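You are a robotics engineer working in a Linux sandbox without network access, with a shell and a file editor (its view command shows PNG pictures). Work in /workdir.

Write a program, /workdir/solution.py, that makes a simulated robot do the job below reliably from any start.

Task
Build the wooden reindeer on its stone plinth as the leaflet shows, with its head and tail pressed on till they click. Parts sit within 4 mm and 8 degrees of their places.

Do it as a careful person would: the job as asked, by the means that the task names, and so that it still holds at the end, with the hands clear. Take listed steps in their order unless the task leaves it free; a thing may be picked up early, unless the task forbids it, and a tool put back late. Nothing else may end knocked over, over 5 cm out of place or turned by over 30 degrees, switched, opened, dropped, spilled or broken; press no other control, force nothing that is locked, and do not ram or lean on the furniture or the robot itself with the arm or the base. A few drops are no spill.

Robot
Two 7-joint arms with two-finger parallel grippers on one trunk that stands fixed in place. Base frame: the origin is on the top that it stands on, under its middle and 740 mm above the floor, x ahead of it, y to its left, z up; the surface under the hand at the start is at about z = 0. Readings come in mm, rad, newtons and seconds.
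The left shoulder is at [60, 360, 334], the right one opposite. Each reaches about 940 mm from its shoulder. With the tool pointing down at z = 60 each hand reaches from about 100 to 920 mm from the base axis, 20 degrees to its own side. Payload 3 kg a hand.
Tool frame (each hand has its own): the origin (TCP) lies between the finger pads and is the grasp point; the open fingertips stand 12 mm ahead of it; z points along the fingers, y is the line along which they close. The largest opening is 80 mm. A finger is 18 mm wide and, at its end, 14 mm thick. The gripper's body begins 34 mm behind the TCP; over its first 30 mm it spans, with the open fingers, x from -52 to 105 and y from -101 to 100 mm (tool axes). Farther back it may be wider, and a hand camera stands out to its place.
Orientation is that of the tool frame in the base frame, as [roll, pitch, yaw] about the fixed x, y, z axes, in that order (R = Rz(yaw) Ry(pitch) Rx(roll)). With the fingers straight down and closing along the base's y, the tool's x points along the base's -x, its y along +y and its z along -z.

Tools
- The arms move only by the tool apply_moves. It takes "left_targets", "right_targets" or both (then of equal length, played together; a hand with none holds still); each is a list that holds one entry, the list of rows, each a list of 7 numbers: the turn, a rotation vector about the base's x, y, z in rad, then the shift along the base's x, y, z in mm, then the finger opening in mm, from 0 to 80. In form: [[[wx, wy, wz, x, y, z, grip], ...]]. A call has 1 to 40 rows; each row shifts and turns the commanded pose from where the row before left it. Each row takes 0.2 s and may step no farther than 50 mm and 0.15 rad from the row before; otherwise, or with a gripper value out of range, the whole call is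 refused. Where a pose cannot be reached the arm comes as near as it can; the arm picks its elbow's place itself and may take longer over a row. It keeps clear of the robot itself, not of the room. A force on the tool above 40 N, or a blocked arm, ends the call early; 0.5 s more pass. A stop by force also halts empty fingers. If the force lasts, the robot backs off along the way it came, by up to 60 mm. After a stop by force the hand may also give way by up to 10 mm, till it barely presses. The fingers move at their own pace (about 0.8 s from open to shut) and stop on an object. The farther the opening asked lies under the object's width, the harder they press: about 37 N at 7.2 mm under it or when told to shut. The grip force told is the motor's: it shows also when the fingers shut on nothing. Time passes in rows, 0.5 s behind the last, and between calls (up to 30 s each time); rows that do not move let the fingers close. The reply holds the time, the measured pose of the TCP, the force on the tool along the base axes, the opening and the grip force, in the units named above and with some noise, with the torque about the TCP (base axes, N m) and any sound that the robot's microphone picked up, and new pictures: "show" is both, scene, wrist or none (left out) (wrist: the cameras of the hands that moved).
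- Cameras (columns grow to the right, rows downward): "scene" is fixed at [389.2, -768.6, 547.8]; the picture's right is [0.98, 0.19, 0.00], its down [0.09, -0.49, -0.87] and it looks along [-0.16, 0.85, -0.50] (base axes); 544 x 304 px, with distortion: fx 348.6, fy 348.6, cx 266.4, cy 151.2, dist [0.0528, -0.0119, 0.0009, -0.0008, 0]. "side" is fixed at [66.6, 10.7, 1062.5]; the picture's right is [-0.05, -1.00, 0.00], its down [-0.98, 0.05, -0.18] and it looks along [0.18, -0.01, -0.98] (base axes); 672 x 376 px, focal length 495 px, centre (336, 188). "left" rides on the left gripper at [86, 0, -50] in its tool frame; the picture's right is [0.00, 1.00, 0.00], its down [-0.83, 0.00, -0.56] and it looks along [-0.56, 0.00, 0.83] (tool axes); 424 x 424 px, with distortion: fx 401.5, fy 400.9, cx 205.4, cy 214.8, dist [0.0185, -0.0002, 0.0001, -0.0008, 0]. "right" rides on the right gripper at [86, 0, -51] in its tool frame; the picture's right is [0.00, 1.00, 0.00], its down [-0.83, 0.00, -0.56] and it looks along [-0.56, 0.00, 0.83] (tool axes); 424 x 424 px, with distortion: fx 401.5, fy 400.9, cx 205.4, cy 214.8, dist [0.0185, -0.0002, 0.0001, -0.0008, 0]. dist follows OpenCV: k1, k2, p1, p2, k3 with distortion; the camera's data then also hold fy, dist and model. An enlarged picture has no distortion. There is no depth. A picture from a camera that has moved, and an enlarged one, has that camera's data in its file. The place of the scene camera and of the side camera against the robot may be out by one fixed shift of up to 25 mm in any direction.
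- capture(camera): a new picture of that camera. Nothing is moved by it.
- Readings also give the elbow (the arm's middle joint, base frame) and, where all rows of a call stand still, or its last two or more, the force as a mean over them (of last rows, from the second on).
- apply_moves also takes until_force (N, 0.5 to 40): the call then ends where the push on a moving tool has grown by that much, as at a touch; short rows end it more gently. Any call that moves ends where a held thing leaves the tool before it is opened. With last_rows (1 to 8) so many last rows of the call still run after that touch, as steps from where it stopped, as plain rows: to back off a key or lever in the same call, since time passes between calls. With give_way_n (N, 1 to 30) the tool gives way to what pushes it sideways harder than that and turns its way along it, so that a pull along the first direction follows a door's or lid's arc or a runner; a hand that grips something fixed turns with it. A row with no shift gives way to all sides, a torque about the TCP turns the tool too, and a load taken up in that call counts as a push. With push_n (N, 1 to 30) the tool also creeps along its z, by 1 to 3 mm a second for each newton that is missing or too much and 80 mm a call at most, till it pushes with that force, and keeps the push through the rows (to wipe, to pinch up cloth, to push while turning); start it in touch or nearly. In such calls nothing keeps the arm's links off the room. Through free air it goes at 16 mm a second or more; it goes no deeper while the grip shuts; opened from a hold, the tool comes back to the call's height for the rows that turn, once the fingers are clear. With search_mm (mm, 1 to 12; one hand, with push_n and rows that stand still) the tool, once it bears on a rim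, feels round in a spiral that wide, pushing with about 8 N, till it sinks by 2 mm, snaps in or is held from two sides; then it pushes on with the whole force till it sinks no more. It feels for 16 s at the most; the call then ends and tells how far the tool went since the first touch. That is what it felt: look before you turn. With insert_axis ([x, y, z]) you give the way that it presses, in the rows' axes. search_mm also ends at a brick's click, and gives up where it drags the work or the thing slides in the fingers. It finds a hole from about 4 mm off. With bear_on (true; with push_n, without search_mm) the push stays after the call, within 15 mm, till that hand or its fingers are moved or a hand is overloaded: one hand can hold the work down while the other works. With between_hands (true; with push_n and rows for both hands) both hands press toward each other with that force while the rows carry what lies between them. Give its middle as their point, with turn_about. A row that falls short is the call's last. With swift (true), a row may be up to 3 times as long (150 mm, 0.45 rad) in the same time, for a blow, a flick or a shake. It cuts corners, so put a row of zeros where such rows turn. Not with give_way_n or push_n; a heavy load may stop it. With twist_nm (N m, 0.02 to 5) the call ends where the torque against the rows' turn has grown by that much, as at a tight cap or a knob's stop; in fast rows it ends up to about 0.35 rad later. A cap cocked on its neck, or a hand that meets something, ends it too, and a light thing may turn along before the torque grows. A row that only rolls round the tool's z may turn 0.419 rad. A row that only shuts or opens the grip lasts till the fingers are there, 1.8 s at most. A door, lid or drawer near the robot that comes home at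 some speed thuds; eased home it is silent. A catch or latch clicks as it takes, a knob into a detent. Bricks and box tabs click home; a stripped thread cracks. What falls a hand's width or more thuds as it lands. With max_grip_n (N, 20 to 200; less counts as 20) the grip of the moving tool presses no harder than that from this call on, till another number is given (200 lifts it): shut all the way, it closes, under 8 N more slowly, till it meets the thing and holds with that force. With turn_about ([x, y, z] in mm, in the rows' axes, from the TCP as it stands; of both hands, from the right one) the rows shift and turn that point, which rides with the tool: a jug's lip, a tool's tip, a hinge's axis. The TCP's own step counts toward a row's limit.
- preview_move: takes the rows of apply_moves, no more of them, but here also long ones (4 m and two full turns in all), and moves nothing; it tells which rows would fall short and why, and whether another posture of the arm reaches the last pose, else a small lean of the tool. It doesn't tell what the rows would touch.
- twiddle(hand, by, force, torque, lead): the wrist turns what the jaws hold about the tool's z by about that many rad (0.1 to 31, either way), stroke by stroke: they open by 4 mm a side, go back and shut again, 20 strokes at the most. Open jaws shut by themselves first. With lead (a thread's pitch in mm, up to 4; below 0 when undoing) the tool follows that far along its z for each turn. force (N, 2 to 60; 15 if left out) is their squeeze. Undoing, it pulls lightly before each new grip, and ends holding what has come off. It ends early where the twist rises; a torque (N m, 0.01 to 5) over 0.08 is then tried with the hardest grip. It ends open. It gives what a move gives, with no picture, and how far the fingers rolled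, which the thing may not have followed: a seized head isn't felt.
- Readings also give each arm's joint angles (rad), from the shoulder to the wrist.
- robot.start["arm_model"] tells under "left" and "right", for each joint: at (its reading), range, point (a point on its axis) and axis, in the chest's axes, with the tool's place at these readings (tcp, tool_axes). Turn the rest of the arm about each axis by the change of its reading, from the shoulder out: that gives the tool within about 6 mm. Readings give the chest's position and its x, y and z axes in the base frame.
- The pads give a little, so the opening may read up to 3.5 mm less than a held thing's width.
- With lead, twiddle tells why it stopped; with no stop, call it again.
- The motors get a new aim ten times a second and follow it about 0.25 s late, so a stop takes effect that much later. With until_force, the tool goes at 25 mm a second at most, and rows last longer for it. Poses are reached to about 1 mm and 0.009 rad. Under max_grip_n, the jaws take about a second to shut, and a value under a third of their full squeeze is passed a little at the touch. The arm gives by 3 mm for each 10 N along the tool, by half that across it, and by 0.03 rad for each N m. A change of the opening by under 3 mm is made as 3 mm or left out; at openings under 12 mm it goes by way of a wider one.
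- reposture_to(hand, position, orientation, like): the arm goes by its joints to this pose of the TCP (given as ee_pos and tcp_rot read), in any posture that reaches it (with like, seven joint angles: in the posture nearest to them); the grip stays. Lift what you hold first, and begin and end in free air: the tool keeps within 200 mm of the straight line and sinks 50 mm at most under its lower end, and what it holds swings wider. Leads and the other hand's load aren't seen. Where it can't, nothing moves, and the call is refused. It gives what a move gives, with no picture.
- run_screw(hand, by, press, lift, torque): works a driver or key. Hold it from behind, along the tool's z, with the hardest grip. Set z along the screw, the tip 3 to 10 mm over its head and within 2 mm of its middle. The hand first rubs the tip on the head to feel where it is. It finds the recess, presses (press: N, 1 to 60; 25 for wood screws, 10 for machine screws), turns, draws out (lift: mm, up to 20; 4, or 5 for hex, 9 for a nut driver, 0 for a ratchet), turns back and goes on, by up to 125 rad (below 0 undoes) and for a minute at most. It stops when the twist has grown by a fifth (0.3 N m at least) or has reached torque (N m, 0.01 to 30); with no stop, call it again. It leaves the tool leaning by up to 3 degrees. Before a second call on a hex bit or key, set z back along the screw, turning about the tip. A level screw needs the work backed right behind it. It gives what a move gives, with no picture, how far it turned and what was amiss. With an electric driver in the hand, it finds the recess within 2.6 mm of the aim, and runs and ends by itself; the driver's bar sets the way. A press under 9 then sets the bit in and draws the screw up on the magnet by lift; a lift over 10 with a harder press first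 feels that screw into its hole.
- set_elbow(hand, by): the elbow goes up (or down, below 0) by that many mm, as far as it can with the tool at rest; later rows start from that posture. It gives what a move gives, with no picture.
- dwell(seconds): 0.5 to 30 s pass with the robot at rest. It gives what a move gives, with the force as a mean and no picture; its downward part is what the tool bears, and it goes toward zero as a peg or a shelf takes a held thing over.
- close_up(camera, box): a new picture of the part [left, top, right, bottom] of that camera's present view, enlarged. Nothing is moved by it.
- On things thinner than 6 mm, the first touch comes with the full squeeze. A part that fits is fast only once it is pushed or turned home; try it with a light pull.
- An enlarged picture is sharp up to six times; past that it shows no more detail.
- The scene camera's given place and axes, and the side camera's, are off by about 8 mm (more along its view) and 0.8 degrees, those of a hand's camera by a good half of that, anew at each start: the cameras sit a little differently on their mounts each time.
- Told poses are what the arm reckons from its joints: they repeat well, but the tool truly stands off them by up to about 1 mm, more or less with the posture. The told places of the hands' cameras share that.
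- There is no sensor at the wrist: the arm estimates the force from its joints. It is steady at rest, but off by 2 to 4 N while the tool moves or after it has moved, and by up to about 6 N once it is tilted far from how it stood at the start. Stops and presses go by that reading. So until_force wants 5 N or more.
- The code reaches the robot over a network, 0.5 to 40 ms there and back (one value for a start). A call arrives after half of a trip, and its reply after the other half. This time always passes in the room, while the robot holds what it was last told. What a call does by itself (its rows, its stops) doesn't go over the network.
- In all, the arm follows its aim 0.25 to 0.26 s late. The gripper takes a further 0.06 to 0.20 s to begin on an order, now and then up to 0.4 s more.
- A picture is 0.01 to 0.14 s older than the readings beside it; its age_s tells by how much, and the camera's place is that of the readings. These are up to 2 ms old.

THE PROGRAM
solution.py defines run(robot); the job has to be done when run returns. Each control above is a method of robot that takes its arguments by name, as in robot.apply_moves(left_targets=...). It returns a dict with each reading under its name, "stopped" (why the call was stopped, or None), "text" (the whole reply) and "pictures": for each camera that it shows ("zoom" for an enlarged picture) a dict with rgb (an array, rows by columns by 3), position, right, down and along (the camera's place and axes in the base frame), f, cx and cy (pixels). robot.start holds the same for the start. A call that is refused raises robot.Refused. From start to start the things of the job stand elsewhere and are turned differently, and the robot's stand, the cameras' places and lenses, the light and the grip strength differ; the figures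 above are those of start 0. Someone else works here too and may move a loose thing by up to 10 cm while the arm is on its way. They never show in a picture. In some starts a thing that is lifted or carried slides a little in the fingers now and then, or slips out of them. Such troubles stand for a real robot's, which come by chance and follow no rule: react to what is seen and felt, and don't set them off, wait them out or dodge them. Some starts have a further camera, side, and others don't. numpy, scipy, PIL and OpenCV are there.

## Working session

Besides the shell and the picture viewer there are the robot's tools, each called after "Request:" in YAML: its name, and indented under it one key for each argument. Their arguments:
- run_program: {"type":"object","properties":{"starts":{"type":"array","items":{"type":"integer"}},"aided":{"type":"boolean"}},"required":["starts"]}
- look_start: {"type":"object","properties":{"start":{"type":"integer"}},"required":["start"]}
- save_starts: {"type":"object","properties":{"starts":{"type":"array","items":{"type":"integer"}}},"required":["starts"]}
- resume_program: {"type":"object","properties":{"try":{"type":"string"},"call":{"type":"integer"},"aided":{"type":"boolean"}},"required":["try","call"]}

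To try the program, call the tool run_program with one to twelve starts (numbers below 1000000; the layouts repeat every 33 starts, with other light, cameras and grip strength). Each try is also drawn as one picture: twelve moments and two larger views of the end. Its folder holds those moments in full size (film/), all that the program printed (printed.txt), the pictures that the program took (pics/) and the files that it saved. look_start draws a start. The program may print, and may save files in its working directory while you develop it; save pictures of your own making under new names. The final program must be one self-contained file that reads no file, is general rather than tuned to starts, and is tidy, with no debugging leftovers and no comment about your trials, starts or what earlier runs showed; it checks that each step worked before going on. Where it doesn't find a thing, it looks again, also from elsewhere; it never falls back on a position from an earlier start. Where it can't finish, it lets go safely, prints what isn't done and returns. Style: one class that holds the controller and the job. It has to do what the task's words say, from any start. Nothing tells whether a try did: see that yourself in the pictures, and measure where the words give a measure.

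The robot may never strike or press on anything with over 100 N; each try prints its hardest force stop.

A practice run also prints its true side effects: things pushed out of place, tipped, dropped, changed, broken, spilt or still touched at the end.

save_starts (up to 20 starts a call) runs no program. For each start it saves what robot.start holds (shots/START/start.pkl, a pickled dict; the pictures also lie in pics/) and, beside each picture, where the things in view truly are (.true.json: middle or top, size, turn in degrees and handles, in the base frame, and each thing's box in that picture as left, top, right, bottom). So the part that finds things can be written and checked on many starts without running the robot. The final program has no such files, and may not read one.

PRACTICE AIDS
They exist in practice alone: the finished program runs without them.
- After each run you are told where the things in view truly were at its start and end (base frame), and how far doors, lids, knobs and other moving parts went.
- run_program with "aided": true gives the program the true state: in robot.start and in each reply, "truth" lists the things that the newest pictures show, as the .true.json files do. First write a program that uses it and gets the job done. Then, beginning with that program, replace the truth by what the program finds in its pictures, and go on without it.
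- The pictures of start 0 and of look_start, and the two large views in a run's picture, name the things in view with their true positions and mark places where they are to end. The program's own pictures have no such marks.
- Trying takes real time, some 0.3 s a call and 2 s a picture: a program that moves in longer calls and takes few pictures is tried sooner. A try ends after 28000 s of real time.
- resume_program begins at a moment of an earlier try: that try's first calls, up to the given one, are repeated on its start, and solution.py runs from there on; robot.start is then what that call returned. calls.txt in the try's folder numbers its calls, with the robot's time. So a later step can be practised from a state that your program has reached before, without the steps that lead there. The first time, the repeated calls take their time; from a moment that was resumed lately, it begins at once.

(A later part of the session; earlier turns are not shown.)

```bash
cd /workdir && cat dev/c_motion.py
```

```text
class ReindeerBuilder:
    """Drives the two arms and builds the reindeer with them."""

    def __init__(self, robot):
        self.robot = robot
        self.state = start = robot.start
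        self.random = np.random.default_rng(0)
        chest = frame(start["chest position"], np.array(start["chest axes"]).T)
        self.arms = {hand: arm_model(start["arm_model"][hand], chest) for hand in HANDS}
        self.aim = {hand: self.tool(hand) for hand in HANDS}
        self.opening = {hand: float(min(80, start[hand + "_finger_gap"])) for hand in HANDS}
        self.lens = start["pictures"]["left"]
        self.told_mount = {hand: inverse(self.tool(hand)) @ make_view(start["pictures"][hand], hand).told for hand in HANDS}
        self.mounts = {hand: np.eye(4) for hand in HANDS}
        self.load = {hand: None for hand in HANDS}
        self.tints, self.bounds, self.sheet = {}, None, None
        self.boards, self.loose, self.built = [], [], []
        self.decoys, self.misses, self.clicked = [], [], False

    # ------------------------------------------------------------ readings and plain moves

    def tool(self, hand):
        return frame(self.state[hand + "_ee_pos"], Rotation.from_euler("xyz", self.state[hand + "_tcp_rot"]).as_matrix())

    def joints(self, hand):
        return np.array(self.state[hand + "_joint angles"])

    def gap(self, hand):
        return self.state[hand + "_finger_gap"]

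    def force(self, hand):
        return np.array(self.state[hand + "_contact_force"])

    def rows(self, hand, goal, step):
        twist = twist_between(self.aim[hand], goal)
        count = max(1, int(np.ceil(max(np.linalg.norm(twist[3:]) / step, np.linalg.norm(twist[:3]) / (0.004 * step)))))
        return [[*map(float, twist / min(count, 36)), self.opening[hand]]] * min(count, 36)

    def move(self, hand, goal, step=20.0, still=0, **options):
        """Go straight to a pose, then rest for some rows. False if the move was stopped."""
        start = self.aim[hand]
        rows = self.rows(hand, goal, step) + [[0, 0, 0, 0, 0, 0, self.opening[hand]]] * still
        self.state = self.robot.apply_moves(**{hand + "_targets": [rows]}, **options)
        self.clicked |= any(sound in str(self.state.get("heard")) for sound in ("snap", "click"))
        self.aim[hand] = goal
        if self.state["stopped"] or np.linalg.norm(self.force(hand)) < 5 < np.linalg.norm(twist_between(goal, self.tool(hand))[3:]):
            twist, got = twist_between(start, goal), self.tool(hand)[:3, 3] - start[:3, 3]
            share = got @ twist[3:] / max(twist[3:] @ twist[3:], 1e-6)
            on_line = nudged(start, np.clip(share, 0, 1) * twist, start[:3, 3])
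            off = np.linalg.norm(on_line[:3, 3] - self.tool(hand)[:3, 3])
            self.aim[hand] = on_line if off < 2.5 else self.tool(hand)
            return False
        return True

    def jaws(self, hand, opening):
        self.opening[hand] = float(np.clip(opening, 0, 80))
        self.move(hand, self.aim[hand])

    def in_reach(self, hand, *goals):
        """Whether the arm's own controller can follow straight lines through these poses."""
        rows = [[*map(float, twist_between(a, b) / 4), self.opening[hand]]
                for a, b in zip((self.aim[hand],) + goals, goals) for _ in range(4)]
        return "fall short" not in self.robot.preview_move(**{hand + "_targets": [rows]})["text"]

    # ------------------------------------------------------------ free space

    def obstacles(self, *skip):
        """The table, the walls, the camera post, and all things but those to be skipped."""
        room = self.bounds or Record(far=650, left=545, right=-900)
        result = [slab([-900, -1500, -500], [1500, 1500, 0]), slab([room.far - 8, -1500, 0], [1500, 1500, 1500]),
                  slab([-900, room.left - 8, 0], [1500, 1500, 1500]), slab([-900, -1500, 0], [1500, room.right - 60, 160]),
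                  slab([-70, -50, 0], [50, 50, 60]), slab([-90, -30, 50], [90, 30, 115]),
                  slab([-200, -25, 0], [15, 25, 1500]), slab([-250, -150, 780], [120, 150, 1500])]
        if self.bounds is None:
            return result + [slab([0, -900, 0], [900, 900, 130]), slab([500, -900, 0], [900, 900, 270])]
        for things, swell in (([self.sheet], 3), (self.boards + self.built, 0), (self.loose, 2)):
            result += [box for thing in things if not any(thing is other for other in skip) for box in boxes_of(thing, swell)]
        return result

    def feet(self):
        return [(frame(arm.points[0] * [1, 1, 0] + ball[:3]), np.zeros(3), ball[3] + 8)
                for arm in self.arms.values() for ball in FOOT_BALLS]

    def robot_obstacles(self, hand, other_joints=None):
        """Both arms' feet and the other arm with its load, as obstacles."""
        other = OTHER[hand]
        tool, centres, radii = link_balls(self.arms[other], np.atleast_2d(
            self.joints(other) if other_joints is None else other_joints))
        result = [(frame(c), np.zeros(3), r + 8) for row in centres for c, r in zip(row, radii)] + self.feet()
        if self.load[other]:
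            load = self.load[other]
            result += [(at @ load.grip @ pose, half, 0.0) for at in tool for pose, half in load.thing.model.boxes]
        return result

    def hand_room(self, hand, tools, obstacles):
        """Free space round the gripper at each of these poses."""
        return np.minimum(finger_room(tools, self.gap(hand), obstacles), palm_room(tools, obstacles))

    def arm_room(self, hand, joints, obstacles):
        """Free space round the links from the elbow to the wrist in each posture, and between them and the shoulder."""
        _, centres, radii = link_balls(self.arms[hand], joints)
        links = slice(5, -len(BULK_BALLS))
        own = np.linalg.norm(centres[:, 9:, None] - centres[:, None, :5], axis=3) - radii[9:, None] - radii[:5] - 4
        bent = np.linalg.norm(centres[:, -len(BULK_BALLS):, None] - centres[:, None, 7:11], axis=3) \
            - radii[-len(BULK_BALLS):, None] - radii[7:11] + 8
        return np.minimum.reduce([distance(centres[:, links], radii[links] + 6, obstacles), own.min((1, 2)), bent.min((1, 2))])

    def room_for(self, hand, joints, obstacles):
        """Free space round the whole arm, with what it holds, in each posture."""
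        tools = forward(self.arms[hand], joints)[0]
        room = np.minimum(self.arm_room(hand, joints, obstacles), self.hand_room(hand, tools, obstacles))
        if self.load[hand]:
            load = self.load[hand]
            room = np.minimum(room, distance(carry(tools @ load.grip, load.thing.model.skin), 3.0, obstacles))
        return room

    def postures(self, hand, poses, obstacles, seeds, hint=REST_POSTURE):
        """For each sequence of tool poses, the best postures that run through it, and their cost."""
        arm, (count, length) = self.arms[hand], poses.shape[:2]
        starts = REST_POSTURE + self.random.normal(size=(count, seeds, 7)) * [0.6, 0.4, 0.6, 0.3, 1.1, 0.6, 1.4]
        starts[:, 0], starts[:, 1] = self.joints(hand), hint
        poses, joints = np.repeat(poses, seeds, 0), np.zeros((count * seeds, length, 7))
        live, previous = np.arange(count * seeds), starts.reshape(-1, 7)
        cost = np.zeros(count * seeds)
        for k in range(length):
            if len(live):
                joints[live, k], good = solve(arm, poses[live, k], previous, 10 if k else 30)
                room = self.arm_room(hand, joints[live, k], obstacles)
                good &= (room > 0) & ((np.abs(joints[live, k] - previous).max(1) < 0.5) | (k == 0))
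                edge = np.minimum(joints[live, k] - arm.low, arm.high - joints[live, k])
                cost[live] = np.maximum(cost[live], (((joints[live, k] - REST_POSTURE) * [.4, .6, .6, .2, .45, .3, .15]) ** 2).sum(1)
                                        + 1.5 * (1 - room / 40) ** 2 + 20 * (np.maximum(0, 0.35 - edge) ** 2).sum(1))
                cost[live[~good]] = np.inf
                live, previous = live[good], joints[live[good], k]
        cost = cost.reshape(count, seeds)
        best = cost.argmin(1)
        return joints.reshape(count, seeds, length, 7)[np.arange(count), best], cost.min(1)

    # ------------------------------------------------------------ travel

    def route(self, hand, goal, obstacles):
        """Postures to pass through so that straight joint moves lead to the goal in free space, or None."""
        arm, start = self.arms[hand], self.joints(hand)
        ends = np.array([start, goal])
        need = np.clip(self.room_for(hand, ends, obstacles) - 1.5, -10, 16)

        def free(a, b):
            length = np.abs(b - a).max(1)
            result = np.ones(len(a), bool)
            for spacing in (0.5, 0.06):
                index = np.flatnonzero(result)
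                if len(index):
                    counts = np.ceil(length[index] / spacing).astype(int) + 1
                    owner = np.repeat(index, counts)
                    share = np.concatenate([np.linspace(0, 1, n + 2)[1:-1] for n in counts])
                    joints = a[owner] + share[:, None] * (b - a)[owner]
                    away = np.abs(joints[:, None] - ends).max(2)
                    wanted = np.minimum(16, (need + 25 * np.maximum(0, away - 0.1)).min(1))
                    result[owner[self.room_for(hand, joints, obstacles) < wanted]] = False
            return result

        if free(ends[:1], ends[1:])[0]:
            return [goal]
        tools = forward(arm, ends)[0]
        for spread in (0.25, 0.5, 0.9):
            lifts = self.random.normal(size=(2, 20, 3)) * 200 * spread + [0, 0, 130]
            raised = solve(arm, (frame(lifts) @ tools[:, None]).reshape(-1, 4, 4), np.repeat(ends, 20, 0))[0]
            mixed = self.random.dirichlet([1, 1, 1], 50) @ np.vstack([ends, PARKED])
            vias = np.vstack([raised, mixed + self.random.normal(size=mixed.shape) * spread])
            vias = np.clip(vias, arm.low + 0.12, arm.high - 0.12)
            vias = vias[self.room_for(hand, vias, obstacles) > 18]
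            first, last = (vias[free(np.broadcast_to(end, vias.shape), vias)] for end in ends)
            if len(first) and len(last):
                i, j = np.indices((len(first), len(last))).reshape(2, -1)
                length = sum(np.linalg.norm(d, axis=1) for d in (first[i] - start, last[j] - first[i], goal - last[j]))
                for chunk in np.array_split(np.argsort(length)[:240], 8):
                    good = chunk[free(first[i[chunk]], last[j[chunk]])] if len(chunk) else chunk
                    if len(good):
                        return [first[i[good[0]]], last[j[good[0]]], goal]
        return None

    def travel(self, hand, joints, pose=None):
        """Go through free space to a posture; pose is the tool's exact goal. False if it can't."""
        path = self.route(hand, joints, self.obstacles() + self.robot_obstacles(hand))
        if path is None:
            return False
        stops = [stop for a, b in zip([self.joints(hand)] + path, path) if np.abs(b - a).max() > 1e-6
                 for stop in np.linspace(a, b, int(np.ceil((np.abs(b - a) / [1, 1, 1, 1, 1.3, 1.3, 2.5]).max())) + 1)[1:]]
        for stop in stops:
            goal = pose if pose is not None and stop is stops[-1] else forward(self.arms[hand], stop[None])[0][0]
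            try:
                self.state = self.robot.reposture_to(
                    hand=hand, position=goal[:3, 3].tolist(), like=stop.tolist(),
                    orientation=Rotation.from_matrix(goal[:3, :3]).as_euler("xyz").tolist())
            except self.robot.Refused:
                return False
            arrived = not self.state["stopped"] and np.linalg.norm(twist_between(goal, self.tool(hand))[3:]) < 4
            self.aim[hand] = goal if arrived else self.tool(hand)
            if not arrived:
                return False
        return True

    def park(self, hand):
        return np.abs(self.joints(hand) - PARKED).max() < 0.2 or self.travel(hand, PARKED)

    # ------------------------------------------------------------ looking

    def camera(self, hand, tool=None):
        return (self.tool(hand) if tool is None else tool) @ self.told_mount[hand] @ self.mounts[hand]

    def snap(self, hand, target=None, size=0):
        """A picture from a hand's camera, enlarged so as to span a size (mm) round a target."""
        height, width = self.lens["rgb"].shape[:2]
        half, middle = min(height, width) / 2, np.array([width, height]) / 2
        if target is not None:
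            local = carry(inverse(self.camera(hand)), target)
            scale = self.lens["f"] / max(local[2], 30)
            half = np.clip(scale * size / 2, half / 4, half)
            middle = np.clip(local[:2] * scale + [self.lens["cx"], self.lens["cy"]], half, 2 * middle - half)
        corner = np.floor(middle - half).astype(int)
        box = [*corner.tolist(), *(corner + int(2 * half)).tolist()]
        view = make_view(self.robot.close_up(camera=hand, box=box)["pictures"]["zoom"], hand)
        view.pose = view.told @ self.mounts[hand]
        view.blinds = [(hand_shape(round(self.gap(h)), h != hand), self.tool(h), 1.2 if h == hand else 2.0) for h in HANDS]
        return view

    def view_poses(self, hand, target, directions, ranges, rolls):
        """Tool poses whose camera looks at a target from directions, distances and rolls; with the direction of each."""
        toward = -unit(directions)
        right = unit(np.cross(Z + 1e-3 * X, -toward))
        axes = np.stack([right, np.cross(toward, right), toward], -1)
        cameras = (frame(target, axes)[:, None, None] @ frame(-np.outer(ranges, Z))[:, None] @ frame(axes=turn(Z, rolls)))
        return cameras.reshape(-1, 4, 4) @ inverse(self.camera(hand, np.eye(4))), np.repeat(
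            np.arange(len(toward)), len(ranges) * len(rolls))

    def go_to_best(self, hand, tools, costs, obstacles=None, most=160):
        """Travel to the cheapest of these tool poses that can be reached. Returns its index, or None."""
        obstacles = obstacles or self.obstacles() + self.robot_obstacles(hand)
        room = self.hand_room(hand, tools, obstacles)
        costs = np.where(room > 14, costs + (1 - room / 40), np.inf)
        order = np.argsort(costs)[:np.isfinite(costs).sum()]
        for chunk in (order[k:k + most] for k in range(0, min(len(order), 5 * most), most)):
            joints, cost = self.postures(hand, tools[chunk, None], obstacles, seeds=5)
            cost += costs[chunk] + 0.15 * np.abs(joints[:, 0] - self.joints(hand)).max(1)
            for k in np.argsort(cost)[:4]:
                if np.isfinite(cost[k]) and self.travel(hand, joints[k, 0], tools[chunk[k]]):
                    return chunk[k]
        return None

    def look(self, hand, points, elevation, ranges, earlier=(), blinds=(), obstacles=None):
        """Bring a hand's camera to where it sees points from about an elevation, and from aside of earlier views."""
        points = np.atleast_2d(points)
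        target = points.mean(0)
        heights, bearings = np.radians([(h, b) for h in (12, 22, 34, 48, 62, 76, 89.9) if abs(h - elevation) < 42
                                        for b in range(0, 360, 20 if h < 70 else 45 if h < 80 else 360)]).T
        directions = np.c_[np.cos(heights) * np.cos(bearings), np.cos(heights) * np.sin(bearings), np.sin(heights)]
        costs = ((np.degrees(heights) - elevation) / 22) ** 2
        for view in earlier:
            costs += 5 * (1 - np.linalg.norm(np.cross(directions, unit(view.pose[:3, 3] - target)), axis=1))
        for k, direction in enumerate(directions if blinds else ()):
            eye = target + ranges[0] * direction
            costs[k] += 6 * np.any([hidden(points, eye, *blind) for blind in blinds], 0).mean()
        tools, index = self.view_poses(hand, target, directions, ranges, np.arange(0, 360, 40))
        far = np.linalg.norm(self.camera(hand, tools)[:, :3, 3] - target, axis=1) - ranges[0]
        return self.go_to_best(hand, tools, costs[index] + np.abs(far) / 120, obstacles) is not None
```

```bash
cd /workdir && sed -n 1,300p dev/d_job.py
```

```text
    def blinds(self, things):
        return [(thing.model, thing.pose, -0.2) for thing in things]

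    # ------------------------------------------------------------ getting to know the table

    def rise(self):
        """Lift both hands clear of whatever stands on the table, and park them."""
        for hand in HANDS:
            x, y, z = self.tool(hand)[:3, 3]
            self.move(hand, frame([min(x, 500), np.clip(y, -500, 400), max(z, 400)], self.tool(hand)[:3, :3]), 40)
            self.park(hand)

    def overview(self, again):
        """Pictures of the whole table from above; from other places when it is looked over again."""
        views = []
        for hand, side in zip(HANDS, (1, -1)):
            for place in ((230, 430), (440, 380), (460, 100), (190, 130)):
                target = np.r_[np.multiply(place, [1, side]) + again * self.random.uniform(-90, 90, 2), 0]
                if self.look(hand, target, 76 if again else 90, [500]):
                    views.append(self.snap(hand))
            self.park(hand)
        return views

    def on_table(self, place):
        """Whether a place lies on the table's top, outside the robot's feet and the camera post."""
        feet = [np.linalg.norm(place[:2] - arm.points[0, :2] + [10, 0]) for arm in self.arms.values()]
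        return (-70 < place[0] < self.bounds.far - 5 and self.bounds.right < place[1] < self.bounds.left - 5
                and min(feet) > 96 and np.linalg.norm(place[:2]) > 55)

    def survey(self):
        """Find the plinth, the edges of the table and the boards, calibrate the cameras, and find the parts."""
        for again in (False, True, True):
            views = self.overview(again)
            self.tints = {hand: table_tint([view for view in views if view.hand == hand]) for hand in HANDS}
            plinth = find_plinth(views, self.tints)
            if plinth:
                self.bounds = find_room(views, self.tints)
                self.sheet, self.built = make_thing("sheet", self.bounds.sheet), [plinth]
                if self.calibrate(plinth):
                    break
        else:
            raise RuntimeError("the plinth was not found")
        for view in views:
            view.pose = view.told @ self.mounts[view.hand]
            view.blinds += self.blinds([self.sheet])
        plan = grid((370, 0), (380, 750), 4, BOARD_TOP)
        image = mosaic(views, plan, "board", self.tints)[0]
        for score, pose in (find_slab(image, plan, "board") for _ in range(2)):
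            if score > 0.45:
                self.boards.append(fitted(views, make_thing("board", pose, LEVEL), (5, 3, 2, 1)))
        self.loose = find_parts(views, ORDER, self.tints, self.on_table, self.built)
        if len(self.loose) < len(ORDER):
            self.search()

    def calibrate(self, plinth):
        """Fit the places of both hand cameras to pictures of the plinth. False if they don't agree."""
        views, unseen = [], [slab([0, -900, 0], [900, 900, 110])]
        for hand in HANDS:
            own = []
            for along, reach in ((-50, 250), (50, 390), (40, 250), (-40, 390)):
                if self.look(hand, carry(plinth.pose, [along, 0, 0]), 55, [reach, reach + 40], own, self.blinds([self.sheet]),
                             self.obstacles() + self.robot_obstacles(hand) + unseen):
                    own.append(self.snap(hand))
            views += own
            self.park(hand)
        plinth.slack = LEVEL
        mounts = {hand: np.eye(4) for hand in HANDS}
        fit(views, [plinth], (9, 7, 5, 3.5, 2.5, 1.5, 1, 0.6, 0.4), mounts)
        if len(views) < 6 or min(agreement([view], plinth) for view in views) < 0.4:
            return False
        self.mounts = mounts
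        return True

    def search(self):
        """Look over the whole table again for the plinth and for all parts that are still to be fitted."""
        views = self.overview(True)
        for view in views:
            view.blinds += self.blinds([self.sheet])
        self.follow_plinth(views)
        found = find_parts(views, ORDER[len(self.built) - 1:], self.tints, self.on_table, self.built, self.decoys)
        for old in self.loose:
            missing = sum(thing.kind == old.kind for thing in found + self.built) < ORDER.count(old.kind)
            if missing and not any(overlap(old, new) for new in found):
                found.append(old)
        self.loose = found

    def follow_plinth(self, views):
        """If views show that the plinth has been moved, move all that is built along with it."""
        found, old = find_plinth(views, self.tints), self.built[0].pose
        if found:
            pose = fitted(views, make_thing("plinth", found.pose, LEVEL), (4, 2.5, 1.5, 1)).pose
            motion = min(pose @ FLIPPED, key=lambda twin: angle(twin[:3, 0], old[:3, 0])) @ inverse(old)
            corners = carry(old, found.model.corners)
            if np.abs(carry(motion, corners) - corners).max() > 2.5:
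                for thing in self.built:
                    thing.pose = motion @ thing.pose

    def handiest(self, point, reach):
        """Both hands, first the one whose shoulder is more nearly at this reach from a point."""
        return sorted(HANDS, key=lambda hand: abs(np.linalg.norm((point - self.arms[hand].points[0])[:2]) - reach))

    def views_of(self, hand, points, elevation, reach, span, blinds=()):
        """Two pictures of points from different sides, as far as a hand's camera gets there."""
        views = []
        for _ in range(2):
            if self.look(hand, points, elevation, [reach, reach + 60], views, self.blinds([*blinds, self.sheet])):
                views.append(self.snap(hand, np.mean(points, 0), span))
        return views

    def inspect(self, thing, look_round=True):
        """Measure a loose part from close by. If it isn't there, look for it nearby. False if it is gone."""
        hand = self.handiest(middle(thing), 330)[0]
        self.park(OTHER[hand])
        others = without(self.loose + self.built, thing)
        points = middle(thing) + 0.3 * thing.model.radius * CORNERS
        views = self.views_of(hand, points, 58, 250, 3.2 * thing.model.radius + 30, others)
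        bottom = lowest(thing)
        floors = (bottom, bottom + 12) if bottom > 50 else FLOORS
        found = identify(views, thing.kind, middle(thing), 16, self.tints, others, 6, floors)
        if found and len(views) == 2 and found.score > 0.48 and not any(overlap(found, other) for other in others):
            thing.pose = fitted(views, make_thing(thing.kind, found.pose), (1, 0.6, 0.4)).pose
            return True
        if look_round:
            views = self.views_of(hand, points, 76, 400, 600, others)
            for found in find_parts(views, [thing.kind], self.tints, self.on_table, others, self.decoys):
                thing.pose = found.pose
                return self.inspect(thing, False)
        return False

    def locate(self, kind):
        """A loose part of this kind, freshly measured; or None after a new search of the table."""
        for thing in sorted((thing for thing in self.loose if thing.kind == kind), key=lambda thing: thing.pose[2, 2])[:1]:
            if self.inspect(thing):
                return thing
            self.loose = without(self.loose, thing)
            self.decoys.append(thing)
        self.search()
        return None

    # ------------------------------------------------------------ planning

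    def seats(self, kind):
        """The poses that a part of this kind may still take."""
        part = PARTS[kind]
        parent = next(thing for thing in self.built if thing.kind == part.parent)
        seats = parent.pose @ part.seats
        if kind == "body":
            first, second = (carry(thing.pose, [0, 0, 84]) for thing in self.built if thing.kind == "leg")
            along = unit((second - first) * [1, 1, 0])
            seats = frame((first + second) / 2 - 14 * Z, np.column_stack([along, np.cross(Z, along), Z])) @ FLIPPED
        taken = [thing.pose[:3, 3] for thing in self.built if thing.kind == kind]
        return np.array([seat for seat in seats if all(np.linalg.norm(seat[:3, 3] - place) > 8 for place in taken)])

    def facing(self, bodies):
        """Of the body's two poses, the one that leaves more room for the work on the head."""
        heads = carry(bodies, [43, 0, 130])
        room = distance(heads[:, None], 0.0, self.obstacles(*self.built, *self.loose)[1:], 170)
        shoulders = np.array([arm.points[0] for arm in self.arms.values()])
        reach = np.linalg.norm(heads[:, None, :2] - shoulders[:, :2], axis=2)
        return bodies[[np.argmax(room - 0.5 * np.maximum(0, 400 - reach).sum(1) - 0.05 * reach[:, 1])]]

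    def free_rests(self, thing, downs):
        """Poses in which a part could lie on free spots of the table, with one of these sides down."""
        places = np.array([(x, y, 10.0) for x in range(150, 640, 20)
                           for y in range(int(self.bounds.right) + 110, int(self.bounds.left) - 80, 20)])
        room = distance(places[:, None], 0.0, self.obstacles(thing)[1:] + self.feet(), 130)
        room -= np.linalg.norm(places[:, :2] - [350, 0], axis=1) / 50
        spots = []
        while len(spots) < 5 and room.max() > thing.model.radius + 12:
            spots.append(places[room.argmax()] * [1, 1, 0])
            room[np.linalg.norm(places - spots[-1], axis=1) < 130] = 0
        poses = resting(thing.model, [(down, 0, range(0, 360, 45)) for down in downs])
        return (frame(np.reshape(spots, (-1, 1, 3))) @ poses).reshape(-1, 4, 4)

    def efforts(self, thing, poses, rises, costs, onward, most):
        """Grasp costs with the arms' effort added, by hand, direction, offset and pose; and the arms' postures.

        Postures are sought for so many grasps as promise most with their onward costs: drawn back, at the
        part, and risen with it.
        """
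        holds, bound = grasps(thing.kind)[0], costs + onward[..., None]
        order = np.argsort(bound.min(1), axis=None)[:min(most, np.isfinite(bound.min(1)).sum())]
        way, pose = np.unravel_index(order, bound[:, 0].shape)
        tools = poses[pose] @ holds[way, bound[way, :, pose].argmin(1)]
        effort = np.full((2,) + bound[:, 0].shape, np.inf)
        joints = np.zeros(effort.shape + (3, 7))
        for k, hand in enumerate(HANDS if len(order) else ()):
            joints[k, way, pose], effort[k, way, pose] = self.postures(
                hand, course(tools, rises[pose]), self.obstacles(thing) + self.robot_obstacles(hand, PARKED), 6)
        for hand, miss in self.misses:
            alike = (np.abs(tools - miss)[:, :3] < [0.4, 0.4, 0.4, 20]).all((1, 2))
            effort[HANDS.index(hand), way[alike], pose[alike]] += 4
        return costs + effort[:, :, None], joints

    def plan(self, thing, goals, detour, margin):
        """The best hand, grasp and postures to take a part to one of these goals, or None.

        With a detour the part may instead be laid down where it can be taken in a better way.
        """
        kind, twins = thing.kind, PARTS[thing.kind].twins
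        holds, widths, own = grasps(kind)
        starts, ends = upright_twin(thing) @ twins, (goals[:, None] @ twins).reshape(-1, 4, 4)
        top = max(carry(other.pose, other.model.corners)[:, 2].max() for other in self.built)
        heights = np.maximum(top + 22 - carry(ends, thing.model.corners)[..., 2].min(1), PARTS[kind].depth + 40)
        fixed, most = self.obstacles(thing) + self.feet(), 1400 if detour else 400
        picks = grasp_costs(kind, starts, fixed, margin, 60) + own[..., None]
        places, place_joints = self.efforts(
            thing, ends, heights, grasp_costs(kind, ends, fixed, 4, 45), own if detour else picks.min(2), most)
        rests = self.free_rests(thing, PARTS[kind].lays) if detour else []
        if len(rests):
            rises = np.full(len(rests), LIFT)
            lays, lay_joints = self.efforts(thing, rests, rises, grasp_costs(kind, rests, fixed, 6, 60), own, most)
            onward = places.min(3)
            for _ in range(3):
                via = lays + (lays + (onward + own)[..., None]).min((0, 1, 2)) + 0.5
                onward = np.minimum(onward, via.min(3))
            ends, heights = np.vstack([ends, rests]), np.r_[heights, rises]
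            places, place_joints = np.concatenate([places, via], 3), np.concatenate([place_joints, lay_joints], 2)
        picks, pick_joints = self.efforts(thing, starts, np.full(len(starts), LIFT), picks, places.min((0, 3)), most)
        total = picks.min(3) + places.min(3)
        best = k, way, offset = np.unravel_index(total.argmin(), total.shape)
        if not np.isfinite(total[best]):
            return None
        i, j = picks[best].argmin(), places[best].argmin()
        return Record(cost=total[best], hand=HANDS[k], hold=holds[way, offset], width=widths[way], margin=margin,
                      start=starts[i], pick_joints=pick_joints[k, way, i], final=j < len(ends) - len(rests),
                      twin=twins[j % len(twins)], goal=ends[j], height=heights[j], place_joints=place_joints[k, way, j])

    def best_plan(self, thing):
        """A direct plan if there is a good one; else one with a detour, or with less room for the fingers."""
        seats = self.seats(thing.kind)
        choices = [self.facing(seats), seats] if thing.kind == "body" else [seats]
        plans = []
        for goals, detour, margin in [(choices[0], False, 6), (choices[0], True, 6), (choices[-1], True, 3.5)]:
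            plans += filter(None, [self.plan(thing, goals, detour, margin)])
            if any(plan.cost < (16 if detour else 7) for plan in plans):
                break
        return min(plans, key=lambda plan: plan.cost, default=None)

    # ------------------------------------------------------------ taking a part and laying it down

    def settle(self, hand, goal, point=(0, 0, 0), within=0.35):
        """Go to a pose, and make up for what the arm falls short of it at a point (in the tool frame)."""
        near = np.linalg.norm(goal[:3, 3] - self.tool(hand)[:3, 3]) < 3
        self.move(hand, self.corrected(hand, goal) if near else goal, 8, still=1)
        for _ in range(5):
            error = twist_between(self.tool(hand), goal, point)
            if np.linalg.norm(error[3:5]) < within and abs(error[5]) < 2 * within and np.linalg.norm(error[:3]) < 0.012:
                break
            if np.linalg.norm(error[3:]) > 4:
                break
            self.move(hand, nudged(self.aim[hand], 0.8 * error, carry(self.aim[hand], point)), 8, still=1)

    def corrected(self, hand, goal):
        """The aim that brings the tool to a goal if the arm stays as far off its aim as it is now."""
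        return goal @ inverse(self.tool(hand)) @ self.aim[hand]

    def lower(self, hand, length, force, step):
        """Go down till the push has grown by a force. True if it has."""
        count = int(np.ceil(length / (30 * step)))
        return any(not self.move(hand, shifted(self.aim[hand], -length / count * Z), step, until_force=force)
                   for _ in range(count))

    def holding(self, hand):
        """Whether the fingers still press on something."""
        return self.state[hand + "_grip_force"] > 5 and self.gap(hand) > 2

    def held(self, hand):
        """The held part, where the hand's reading puts it."""
        load, tool = self.load[hand], self.tool(hand)
        load.thing.pose, load.thing.slack, load.thing.slack_axes = tool @ load.grip, HELD, tool[:3, :3]
        load.thing.pivot = carry(inverse(load.grip), [0, 0, 3])
        return load.thing

    def reach_for(self, thing, plan):
        """Bring the open fingers round a part. False if it isn't where it was, or if they don't get there."""
        hand, others = plan.hand, without(self.loose + self.built, thing)
        thing.pose = plan.start
        self.park(OTHER[hand])
        self.jaws(hand, plan.width + 2 * plan.margin)
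        if self.travel(hand, plan.pick_joints[0], backed(thing.pose @ plan.hold, APPROACH)):
            view = self.snap(hand, middle(thing), 2.6 * thing.model.radius + 20)
            seen = fitted([view], make_thing(thing.kind, thing.pose, KNOWN), (1.5, 1, 0.6, 0.4))
            if agreement([view], seen, others) < 0.35:
                return False
            thing.pose = seen.pose
            grasp = thing.pose @ plan.hold
            if self.in_reach(hand, grasp, shifted(grasp, 30 * Z)):
                if self.move(hand, backed(grasp, 4), 6, until_force=9):
                    self.settle(hand, backed(grasp, 3), within=0.6)
                    self.move(hand, self.corrected(hand, grasp), 1, until_force=7)
                if np.linalg.norm(twist_between(grasp, self.tool(hand))[3:]) < 2.8:
                    return True
                self.move(hand, backed(grasp, APPROACH), 6)
        self.misses.append((hand, plan.start @ plan.hold))
        return False

    def pick(self, thing, plan):
        """Take a part and lift it. False if it isn't in the hand afterwards."""
```

```bash
cd /workdir && sed -n 300,600p dev/d_job.py
```

```text
        """Take a part and lift it. False if it isn't in the hand afterwards."""
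        hand = plan.hand
        if not self.reach_for(thing, plan):
            return False
        self.jaws(hand, 0)
        self.loose = without(self.loose, thing)
        self.load[hand] = Record(thing=thing, opening=plan.width + 8, grip=inverse(plan.hold))
        if not (self.holding(hand) and -8 < self.gap(hand) - plan.width < 4):
            self.misses.append((hand, plan.start @ plan.hold))
            self.loose.append(self.let_go(hand))
            return False
        for height, step in ((16, 3), (LIFT - 16, 10)):
            if self.holding(hand):
                self.move(hand, shifted(self.aim[hand], height * Z), step)
        return self.holding(hand)

    def let_go(self, hand):
        """Open the fingers and draw the hand back along them. Returns the part that they held."""
        thing, opening = self.held(hand), self.load[hand].opening
        self.load[hand] = None
        self.jaws(hand, opening)
        self.move(hand, backed(self.aim[hand], APPROACH), 6)
        return make_thing(thing.kind, thing.pose)

    def lay_down(self, hand):
        """Lower the held part till it touches the table, and let go of it."""
        self.lower(hand, lowest(self.held(hand)) - 20, 8, 5)
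        if self.holding(hand):
            self.lower(hand, 23, 6, 1.2)
        self.loose.append(fallen(self.let_go(hand)))

    def put_away(self, hand):
        """Lay the held part on a free spot of the table, in whichever way the grip allows."""
        thing, obstacles = self.held(hand), self.obstacles() + self.feet()
        self.move(hand, shifted(self.aim[hand], 40 * Z), 6)
        self.park(OTHER[hand])
        rests = self.free_rests(thing, PARTS[thing.kind].lays + [-thing.pose[2, :3]])
        tools = rests @ inverse(self.load[hand].grip)
        costs = np.maximum(0, 1 - self.hand_room(hand, tools, obstacles)) + (angle(tools[:, :3, 2], -Z) / 45) ** 2
        if self.holding(hand) and self.go_to_best(hand, shifted(tools, LIFT * Z), costs) is not None:
            self.lay_down(hand)

    def clear_hand(self, hand):
        """Empty a hand after a step went wrong. A part that has left it is expected below it."""
        if self.load[hand] and self.holding(hand):
            self.put_away(hand)
        if self.load[hand] and not self.holding(hand):
            self.loose.append(fallen(self.held(hand)))
            self.load[hand] = None
            self.move(hand, shifted(self.aim[hand], 30 * Z), 10)

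    # ------------------------------------------------------------ fitting a part

    def goal_of(self, kind, plan):
        """The free seat next to the planned one, turned as the plan has it."""
        return min(self.seats(kind) @ plan.twin,
                   key=lambda goal: np.linalg.norm(twist_between(goal, plan.goal) * [100, 100, 100, 1, 1, 1]))

    def carry_over(self, hand, goal, plan):
        """Carry the held part to where it hovers over a goal. False if it doesn't get there."""
        tool = goal @ inverse(self.load[hand].grip)
        self.park(OTHER[hand])
        joints, cost = self.postures(hand, course(tool[None], [plan.height]), self.obstacles() + self.robot_obstacles(hand),
                                     12, plan.place_joints[0])
        if np.isfinite(cost[0]) and self.travel(hand, joints[0, 2], shifted(tool, plan.height * Z)):
            plan.place_joints = joints[0]
            return self.holding(hand)
        if self.holding(hand):
            self.misses.append((hand, tool))
        return False

    def watch(self, hand, plan, earlier=()):
        """Bring the other hand's camera to where it sees the held part meet its seat."""
        thing = self.held(hand)
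        part, goal = PARTS[thing.kind], self.goal_of(thing.kind, plan)
        hover = shifted(goal, (part.depth + 9) * Z)
        entries = carry(goal @ inverse(plan.twin), part.tips) + (part.depth + 1) * Z
        points = np.vstack([entries + offset for offset in (4 * X, -4 * X, 4 * Y, -4 * Y, 6 * Z)])
        blinds = self.blinds(self.built + self.loose + [self.sheet]) + [
            (thing.model, hover, -0.2), (hand_shape(round(self.gap(hand)), True), hover @ inverse(self.load[hand].grip), 3)]
        obstacles = self.obstacles() + self.robot_obstacles(OTHER[hand], np.vstack([self.joints(hand), plan.place_joints]))
        return self.look(OTHER[hand], points, 25, [200, 260, 330, 420], earlier, blinds, obstacles)

    def stands_still(self, camera):
        """Whether a camera sees what is built where it was. If not, it looks for the plinth from above."""
        view, things = self.snap(camera), [make_thing(thing.kind, thing.pose, KNOWN) for thing in self.built]
        fit([view], things, (2, 1.2, 0.7))
        if max(agreement([view], thing, without(things, thing)) for thing in things) > 0.45:
            return True
        self.follow_plinth(self.views_of(camera, [middle(self.built[0])], 62, 430, 900))
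        return False

    def close_view(self, camera, thing, goal):
        """A picture that spans a part and its seat."""
        points = np.vstack([carry(pose, thing.model.corners) for pose in (thing.pose, goal)])
        return self.snap(camera, (points.min(0) + points.max(0)) / 2, np.linalg.norm(np.ptp(points, axis=0)) + 25)

    def measure(self, hand, views, slack):
        """Fit the held part and what it goes onto to views. False if the part isn't seen well."""
        thing, tool = self.held(hand), self.tool(hand)
        thing.slack = slack
        for other in self.built:
            other.slack = KNOWN
        best = fitted(views, thing, (3, 2, 1.2, 0.7))
        if agreement(views, best, self.built) < 0.6 and slack is HELD:
            pivot, tries = carry(thing.pose, thing.pivot), [best]
            for tilt, x, z in itertools.product((-0.35, 0, 0.35), (-6, 0, 6), (-6, 0, 6, 12, 18)):
                start = copy.copy(thing)
                start.pose = nudged(thing.pose, np.r_[tilt * tool[:3, 1], tool[:3, :3] @ [x, 0, z]], pivot)
                tries.append(fitted(views, start, (3, 2, 1.2, 0.7)))
            best = max(tries, key=lambda candidate: agreement(views, candidate, self.built))
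        if agreement(views, best, self.built) < 0.4:
            return False
        thing.pose = best.pose
        fit(views, [thing] + self.built, (1.5, 1, 0.6, 0.4))
        self.load[hand].grip = inverse(tool) @ thing.pose
        return True

    def align(self, hand, plan, height):
        """Hold the part over its seat, at a height above where they meet."""
        kind, grip = self.held(hand).kind, self.load[hand].grip
        tip = carry(grip @ inverse(plan.twin), np.mean(PARTS[kind].tips, 0))
        goal = shifted(self.goal_of(kind, plan), (PARTS[kind].depth + height) * Z)
        self.settle(hand, goal @ inverse(grip), tip, 0.3 if height < 5 else 1.5)

    def line_up(self, hand, plan):
        """Bring the held part to just above its seat, by the pictures of both hands. False if it isn't seen well."""
        observer, kind = OTHER[hand], self.held(hand).kind
        self.align(hand, plan, 9)
        goal = self.goal_of(kind, plan)
        views = [self.close_view(h, self.held(hand), goal) for h in (observer, hand)]
        if self.holding(hand) and self.watch(hand, plan, views[:1]):
            views.append(self.close_view(observer, self.held(hand), goal))
        if not (self.holding(hand) and self.measure(hand, views, HELD)):
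            return False
        self.align(hand, plan, 2)
        if not (self.holding(hand) and self.measure(hand, [self.close_view(h, self.held(hand), goal) for h in HANDS], FIRM)):
            return False
        self.align(hand, plan, 1.2)
        return True

    def shortfall(self, hand, plan):
        """How far the held part stands above its seat."""
        thing = self.held(hand)
        return thing.pose[2, 3] - self.goal_of(thing.kind, plan)[2, 3]

    def press(self, hand, length):
        """Push down in short steps till something clicks, the push is firm or a length is used up; then ease off."""
        rest, floor = self.force(hand)[2], self.tool(hand)[2, 3] - length
        for _ in range(20):
            push = self.force(hand)[2] - rest
            if self.clicked or push > 31 or self.tool(hand)[2, 3] < floor or self.lower(hand, 2, max(5, 36 - push), 1):
                break
        self.move(hand, self.tool(hand))

    def slide_home(self, hand, plan, feel):
        """Slide the lined-up part onto its seat; if it bears on the rim, maybe feel for the way in. True if it is in."""
        part = PARTS[self.held(hand).kind]
        self.lower(hand, part.depth + 5, 7, 1)
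        if feel and self.holding(hand) and self.shortfall(hand, plan) > part.depth - 3:
            self.move(hand, self.aim[hand], still=2, push_n=9, search_mm=3, insert_axis=[0, 0, -1])
            self.aim[hand] = self.tool(hand)
        if not self.holding(hand) or self.shortfall(hand, plan) > part.depth - 3:
            return False
        if part.clicks:
            self.press(hand, self.shortfall(hand, plan) + 4)
        elif self.shortfall(hand, plan) > 1.5:
            self.lower(hand, self.shortfall(hand, plan) + 5, 14, 0.7)
        return part.clicks or self.shortfall(hand, plan) < 3

    def insert(self, hand, plan):
        """Carry the held part over its seat, line it up and slide it home. False if that didn't work."""
        kind, self.clicked = self.held(hand).kind, False
        for _ in range(2):
            if not (self.carry_over(hand, self.goal_of(kind, plan), plan) and self.watch(hand, plan)):
                return False
            if self.stands_still(OTHER[hand]):
                break
        self.align(hand, plan, 26)
        if self.holding(hand):
            self.measure(hand, [self.close_view(h, self.held(hand), self.held(hand).pose) for h in HANDS], HELD)
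        return any(self.holding(hand) and self.line_up(hand, plan) and self.slide_home(hand, plan, attempt > 0)
                   for attempt in range(4))

    def seen_on_seat(self, kind, plan):
        """The part as both hands' cameras see it on or just above its seat, or None."""
        seat = self.goal_of(kind, plan) @ inverse(plan.twin)
        views = [self.close_view(h, make_thing(kind, seat), shifted(seat, 10 * Z)) for h in HANDS]
        tries = [fitted(views, make_thing(kind, shifted(seat, height * Z), SEATED), (2.5, 1.5, 1, 0.6))
                 for height in np.arange(0, PARTS[kind].depth + 3, 4.5)]
        scores = [agreement(views, thing, self.built) - 0.05 * (k > 0) for k, thing in enumerate(tries)]
        thing = tries[int(np.argmax(scores))]
        if max(scores) < 0.42:
            return None
        fit(views, [thing] + self.built, (1.5, 1, 0.6, 0.4))
        return thing

    def touch(self, point, stroke, obstacles):
        """Set a hand's shut fingertips on a point, with room to make a stroke from there. Returns the hand, or None."""
        axes = (turn(Z, range(0, 360, 30))[:, None] @ turn(Y, [160, 180, 200])).reshape(-1, 3, 3)
        spots = [[0, -y, -12.3] for y in (-11, -7, 7, 11)]
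        tools = (frame(point, axes)[:, None] @ frame(spots)).reshape(-1, 4, 4)
        for hand in self.handiest(point, 520):
            self.park(OTHER[hand])
            self.jaws(hand, 0)
            room = np.minimum(*(self.hand_room(hand, at, obstacles) for at in (tools, shifted(tools, stroke))))
            lead = point - carry(tools, [0, 0, 12.3])
            costs = (angle(tools[:, :3, 2], -Z) / 12) ** 2 + 8 / np.maximum(room, 1) \
                + np.linalg.norm(lead - 7 * unit(stroke), axis=1) / 4
            if self.go_to_best(hand, shifted(tools, 30 * Z), np.where(room > 1.5, costs, np.inf)) is not None:
                self.lower(hand, 34, 6, 1.2)
                return hand
        return None

    def thumb(self, thing):
        """Press a part home with the shut fingertips."""
        self.loose.append(thing)
        hand = self.touch(carry(thing.pose, [0, 0, thing.model.corners[:, 2].max()]), -10 * Z, self.obstacles(thing))
        if hand:
            self.press(hand, PARTS[thing.kind].depth + 3)
            self.move(hand, shifted(self.aim[hand], APPROACH * Z), 6)
        self.loose.pop()

    def drag(self, thing):
        """Draw a part that the fingers can't get round toward free room, with the fingertips on its top."""
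        points, obstacles = carry(thing.pose, thing.model.skin), self.obstacles(thing) + self.feet()
        top = points[points[:, 2] > points[:, 2].max() - 0.7].mean(0)
        ways = turn(Z, ROUND) @ X
        room = sum(distance(points + length * ways[:, None], 0.0, obstacles[1:], 100) for length in (10, 25, 50))
        stroke = 30 * ways[room.argmax()]
        hand = self.touch(top, stroke, obstacles)
        if hand:
            self.move(hand, shifted(self.aim[hand], -1.2 * Z))
            self.move(hand, shifted(self.aim[hand], stroke), 2, until_force=14)
            self.move(hand, shifted(self.aim[hand], APPROACH * Z), 6)
            thing.pose = shifted(thing.pose, stroke / 2)

    def confirm(self, kind, plan):
        """See that a part sits on its seat, and press it on if it has still to click. Else it counts as loose."""
        part, thing = PARTS[kind], self.seen_on_seat(kind, plan)
        if thing is None:
            return False
        error = twist_between(self.goal_of(kind, plan) @ inverse(plan.twin), thing.pose)
        turned_by = np.degrees(np.linalg.norm(error[:2] if len(part.twins) > 2 else error[:3]))
        if turned_by < 6.5 and np.linalg.norm(error[3:5]) < 3:
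            for _ in range(2 * part.clicks):
                if not self.clicked:
                    self.thumb(thing)
                    thing.pose, error[5] = shifted(thing.pose, -error[5] * Z), 0
            if error[5] < 3:
                self.built.append(thing)
                return True
        self.loose.append(thing)
        return False

    def fit_part(self, kind):
        """One attempt to bring a part of this kind to its seat, or nearer to it. True if it sits there afterwards."""
        thing = self.locate(kind)
        if thing is None:
            return False
        plan = self.best_plan(thing)
        if plan is None:
            self.drag(thing)
            return False
        hand = plan.hand
        if self.pick(thing, plan):
            if not plan.final:
                if self.carry_over(hand, plan.goal, plan):
                    self.lay_down(hand)
            elif self.insert(hand, plan) or not self.holding(hand):
                released, count = self.let_go(hand), len(self.loose)
                if self.confirm(kind, plan):
                    return True
                if len(self.loose) == count:
                    self.loose.append(fallen(released))
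        self.clear_hand(hand)
        return False

    def build(self):
        self.rise()
        self.survey()
        for kind in ORDER:
            if not any(self.fit_part(kind) for _ in range(ATTEMPTS)):
                raise RuntimeError(f"the {kind} could not be fitted")
            if PARTS[kind].clicks and not self.clicked:
                print(f"The {kind} was pressed on firmly, but no click was heard.")

    def withdraw(self):
        """Lay down whatever is still held, and take both hands out of the way."""
        for hand in HANDS:
            self.clear_hand(hand)
        for hand in HANDS:
            self.park(hand)
```

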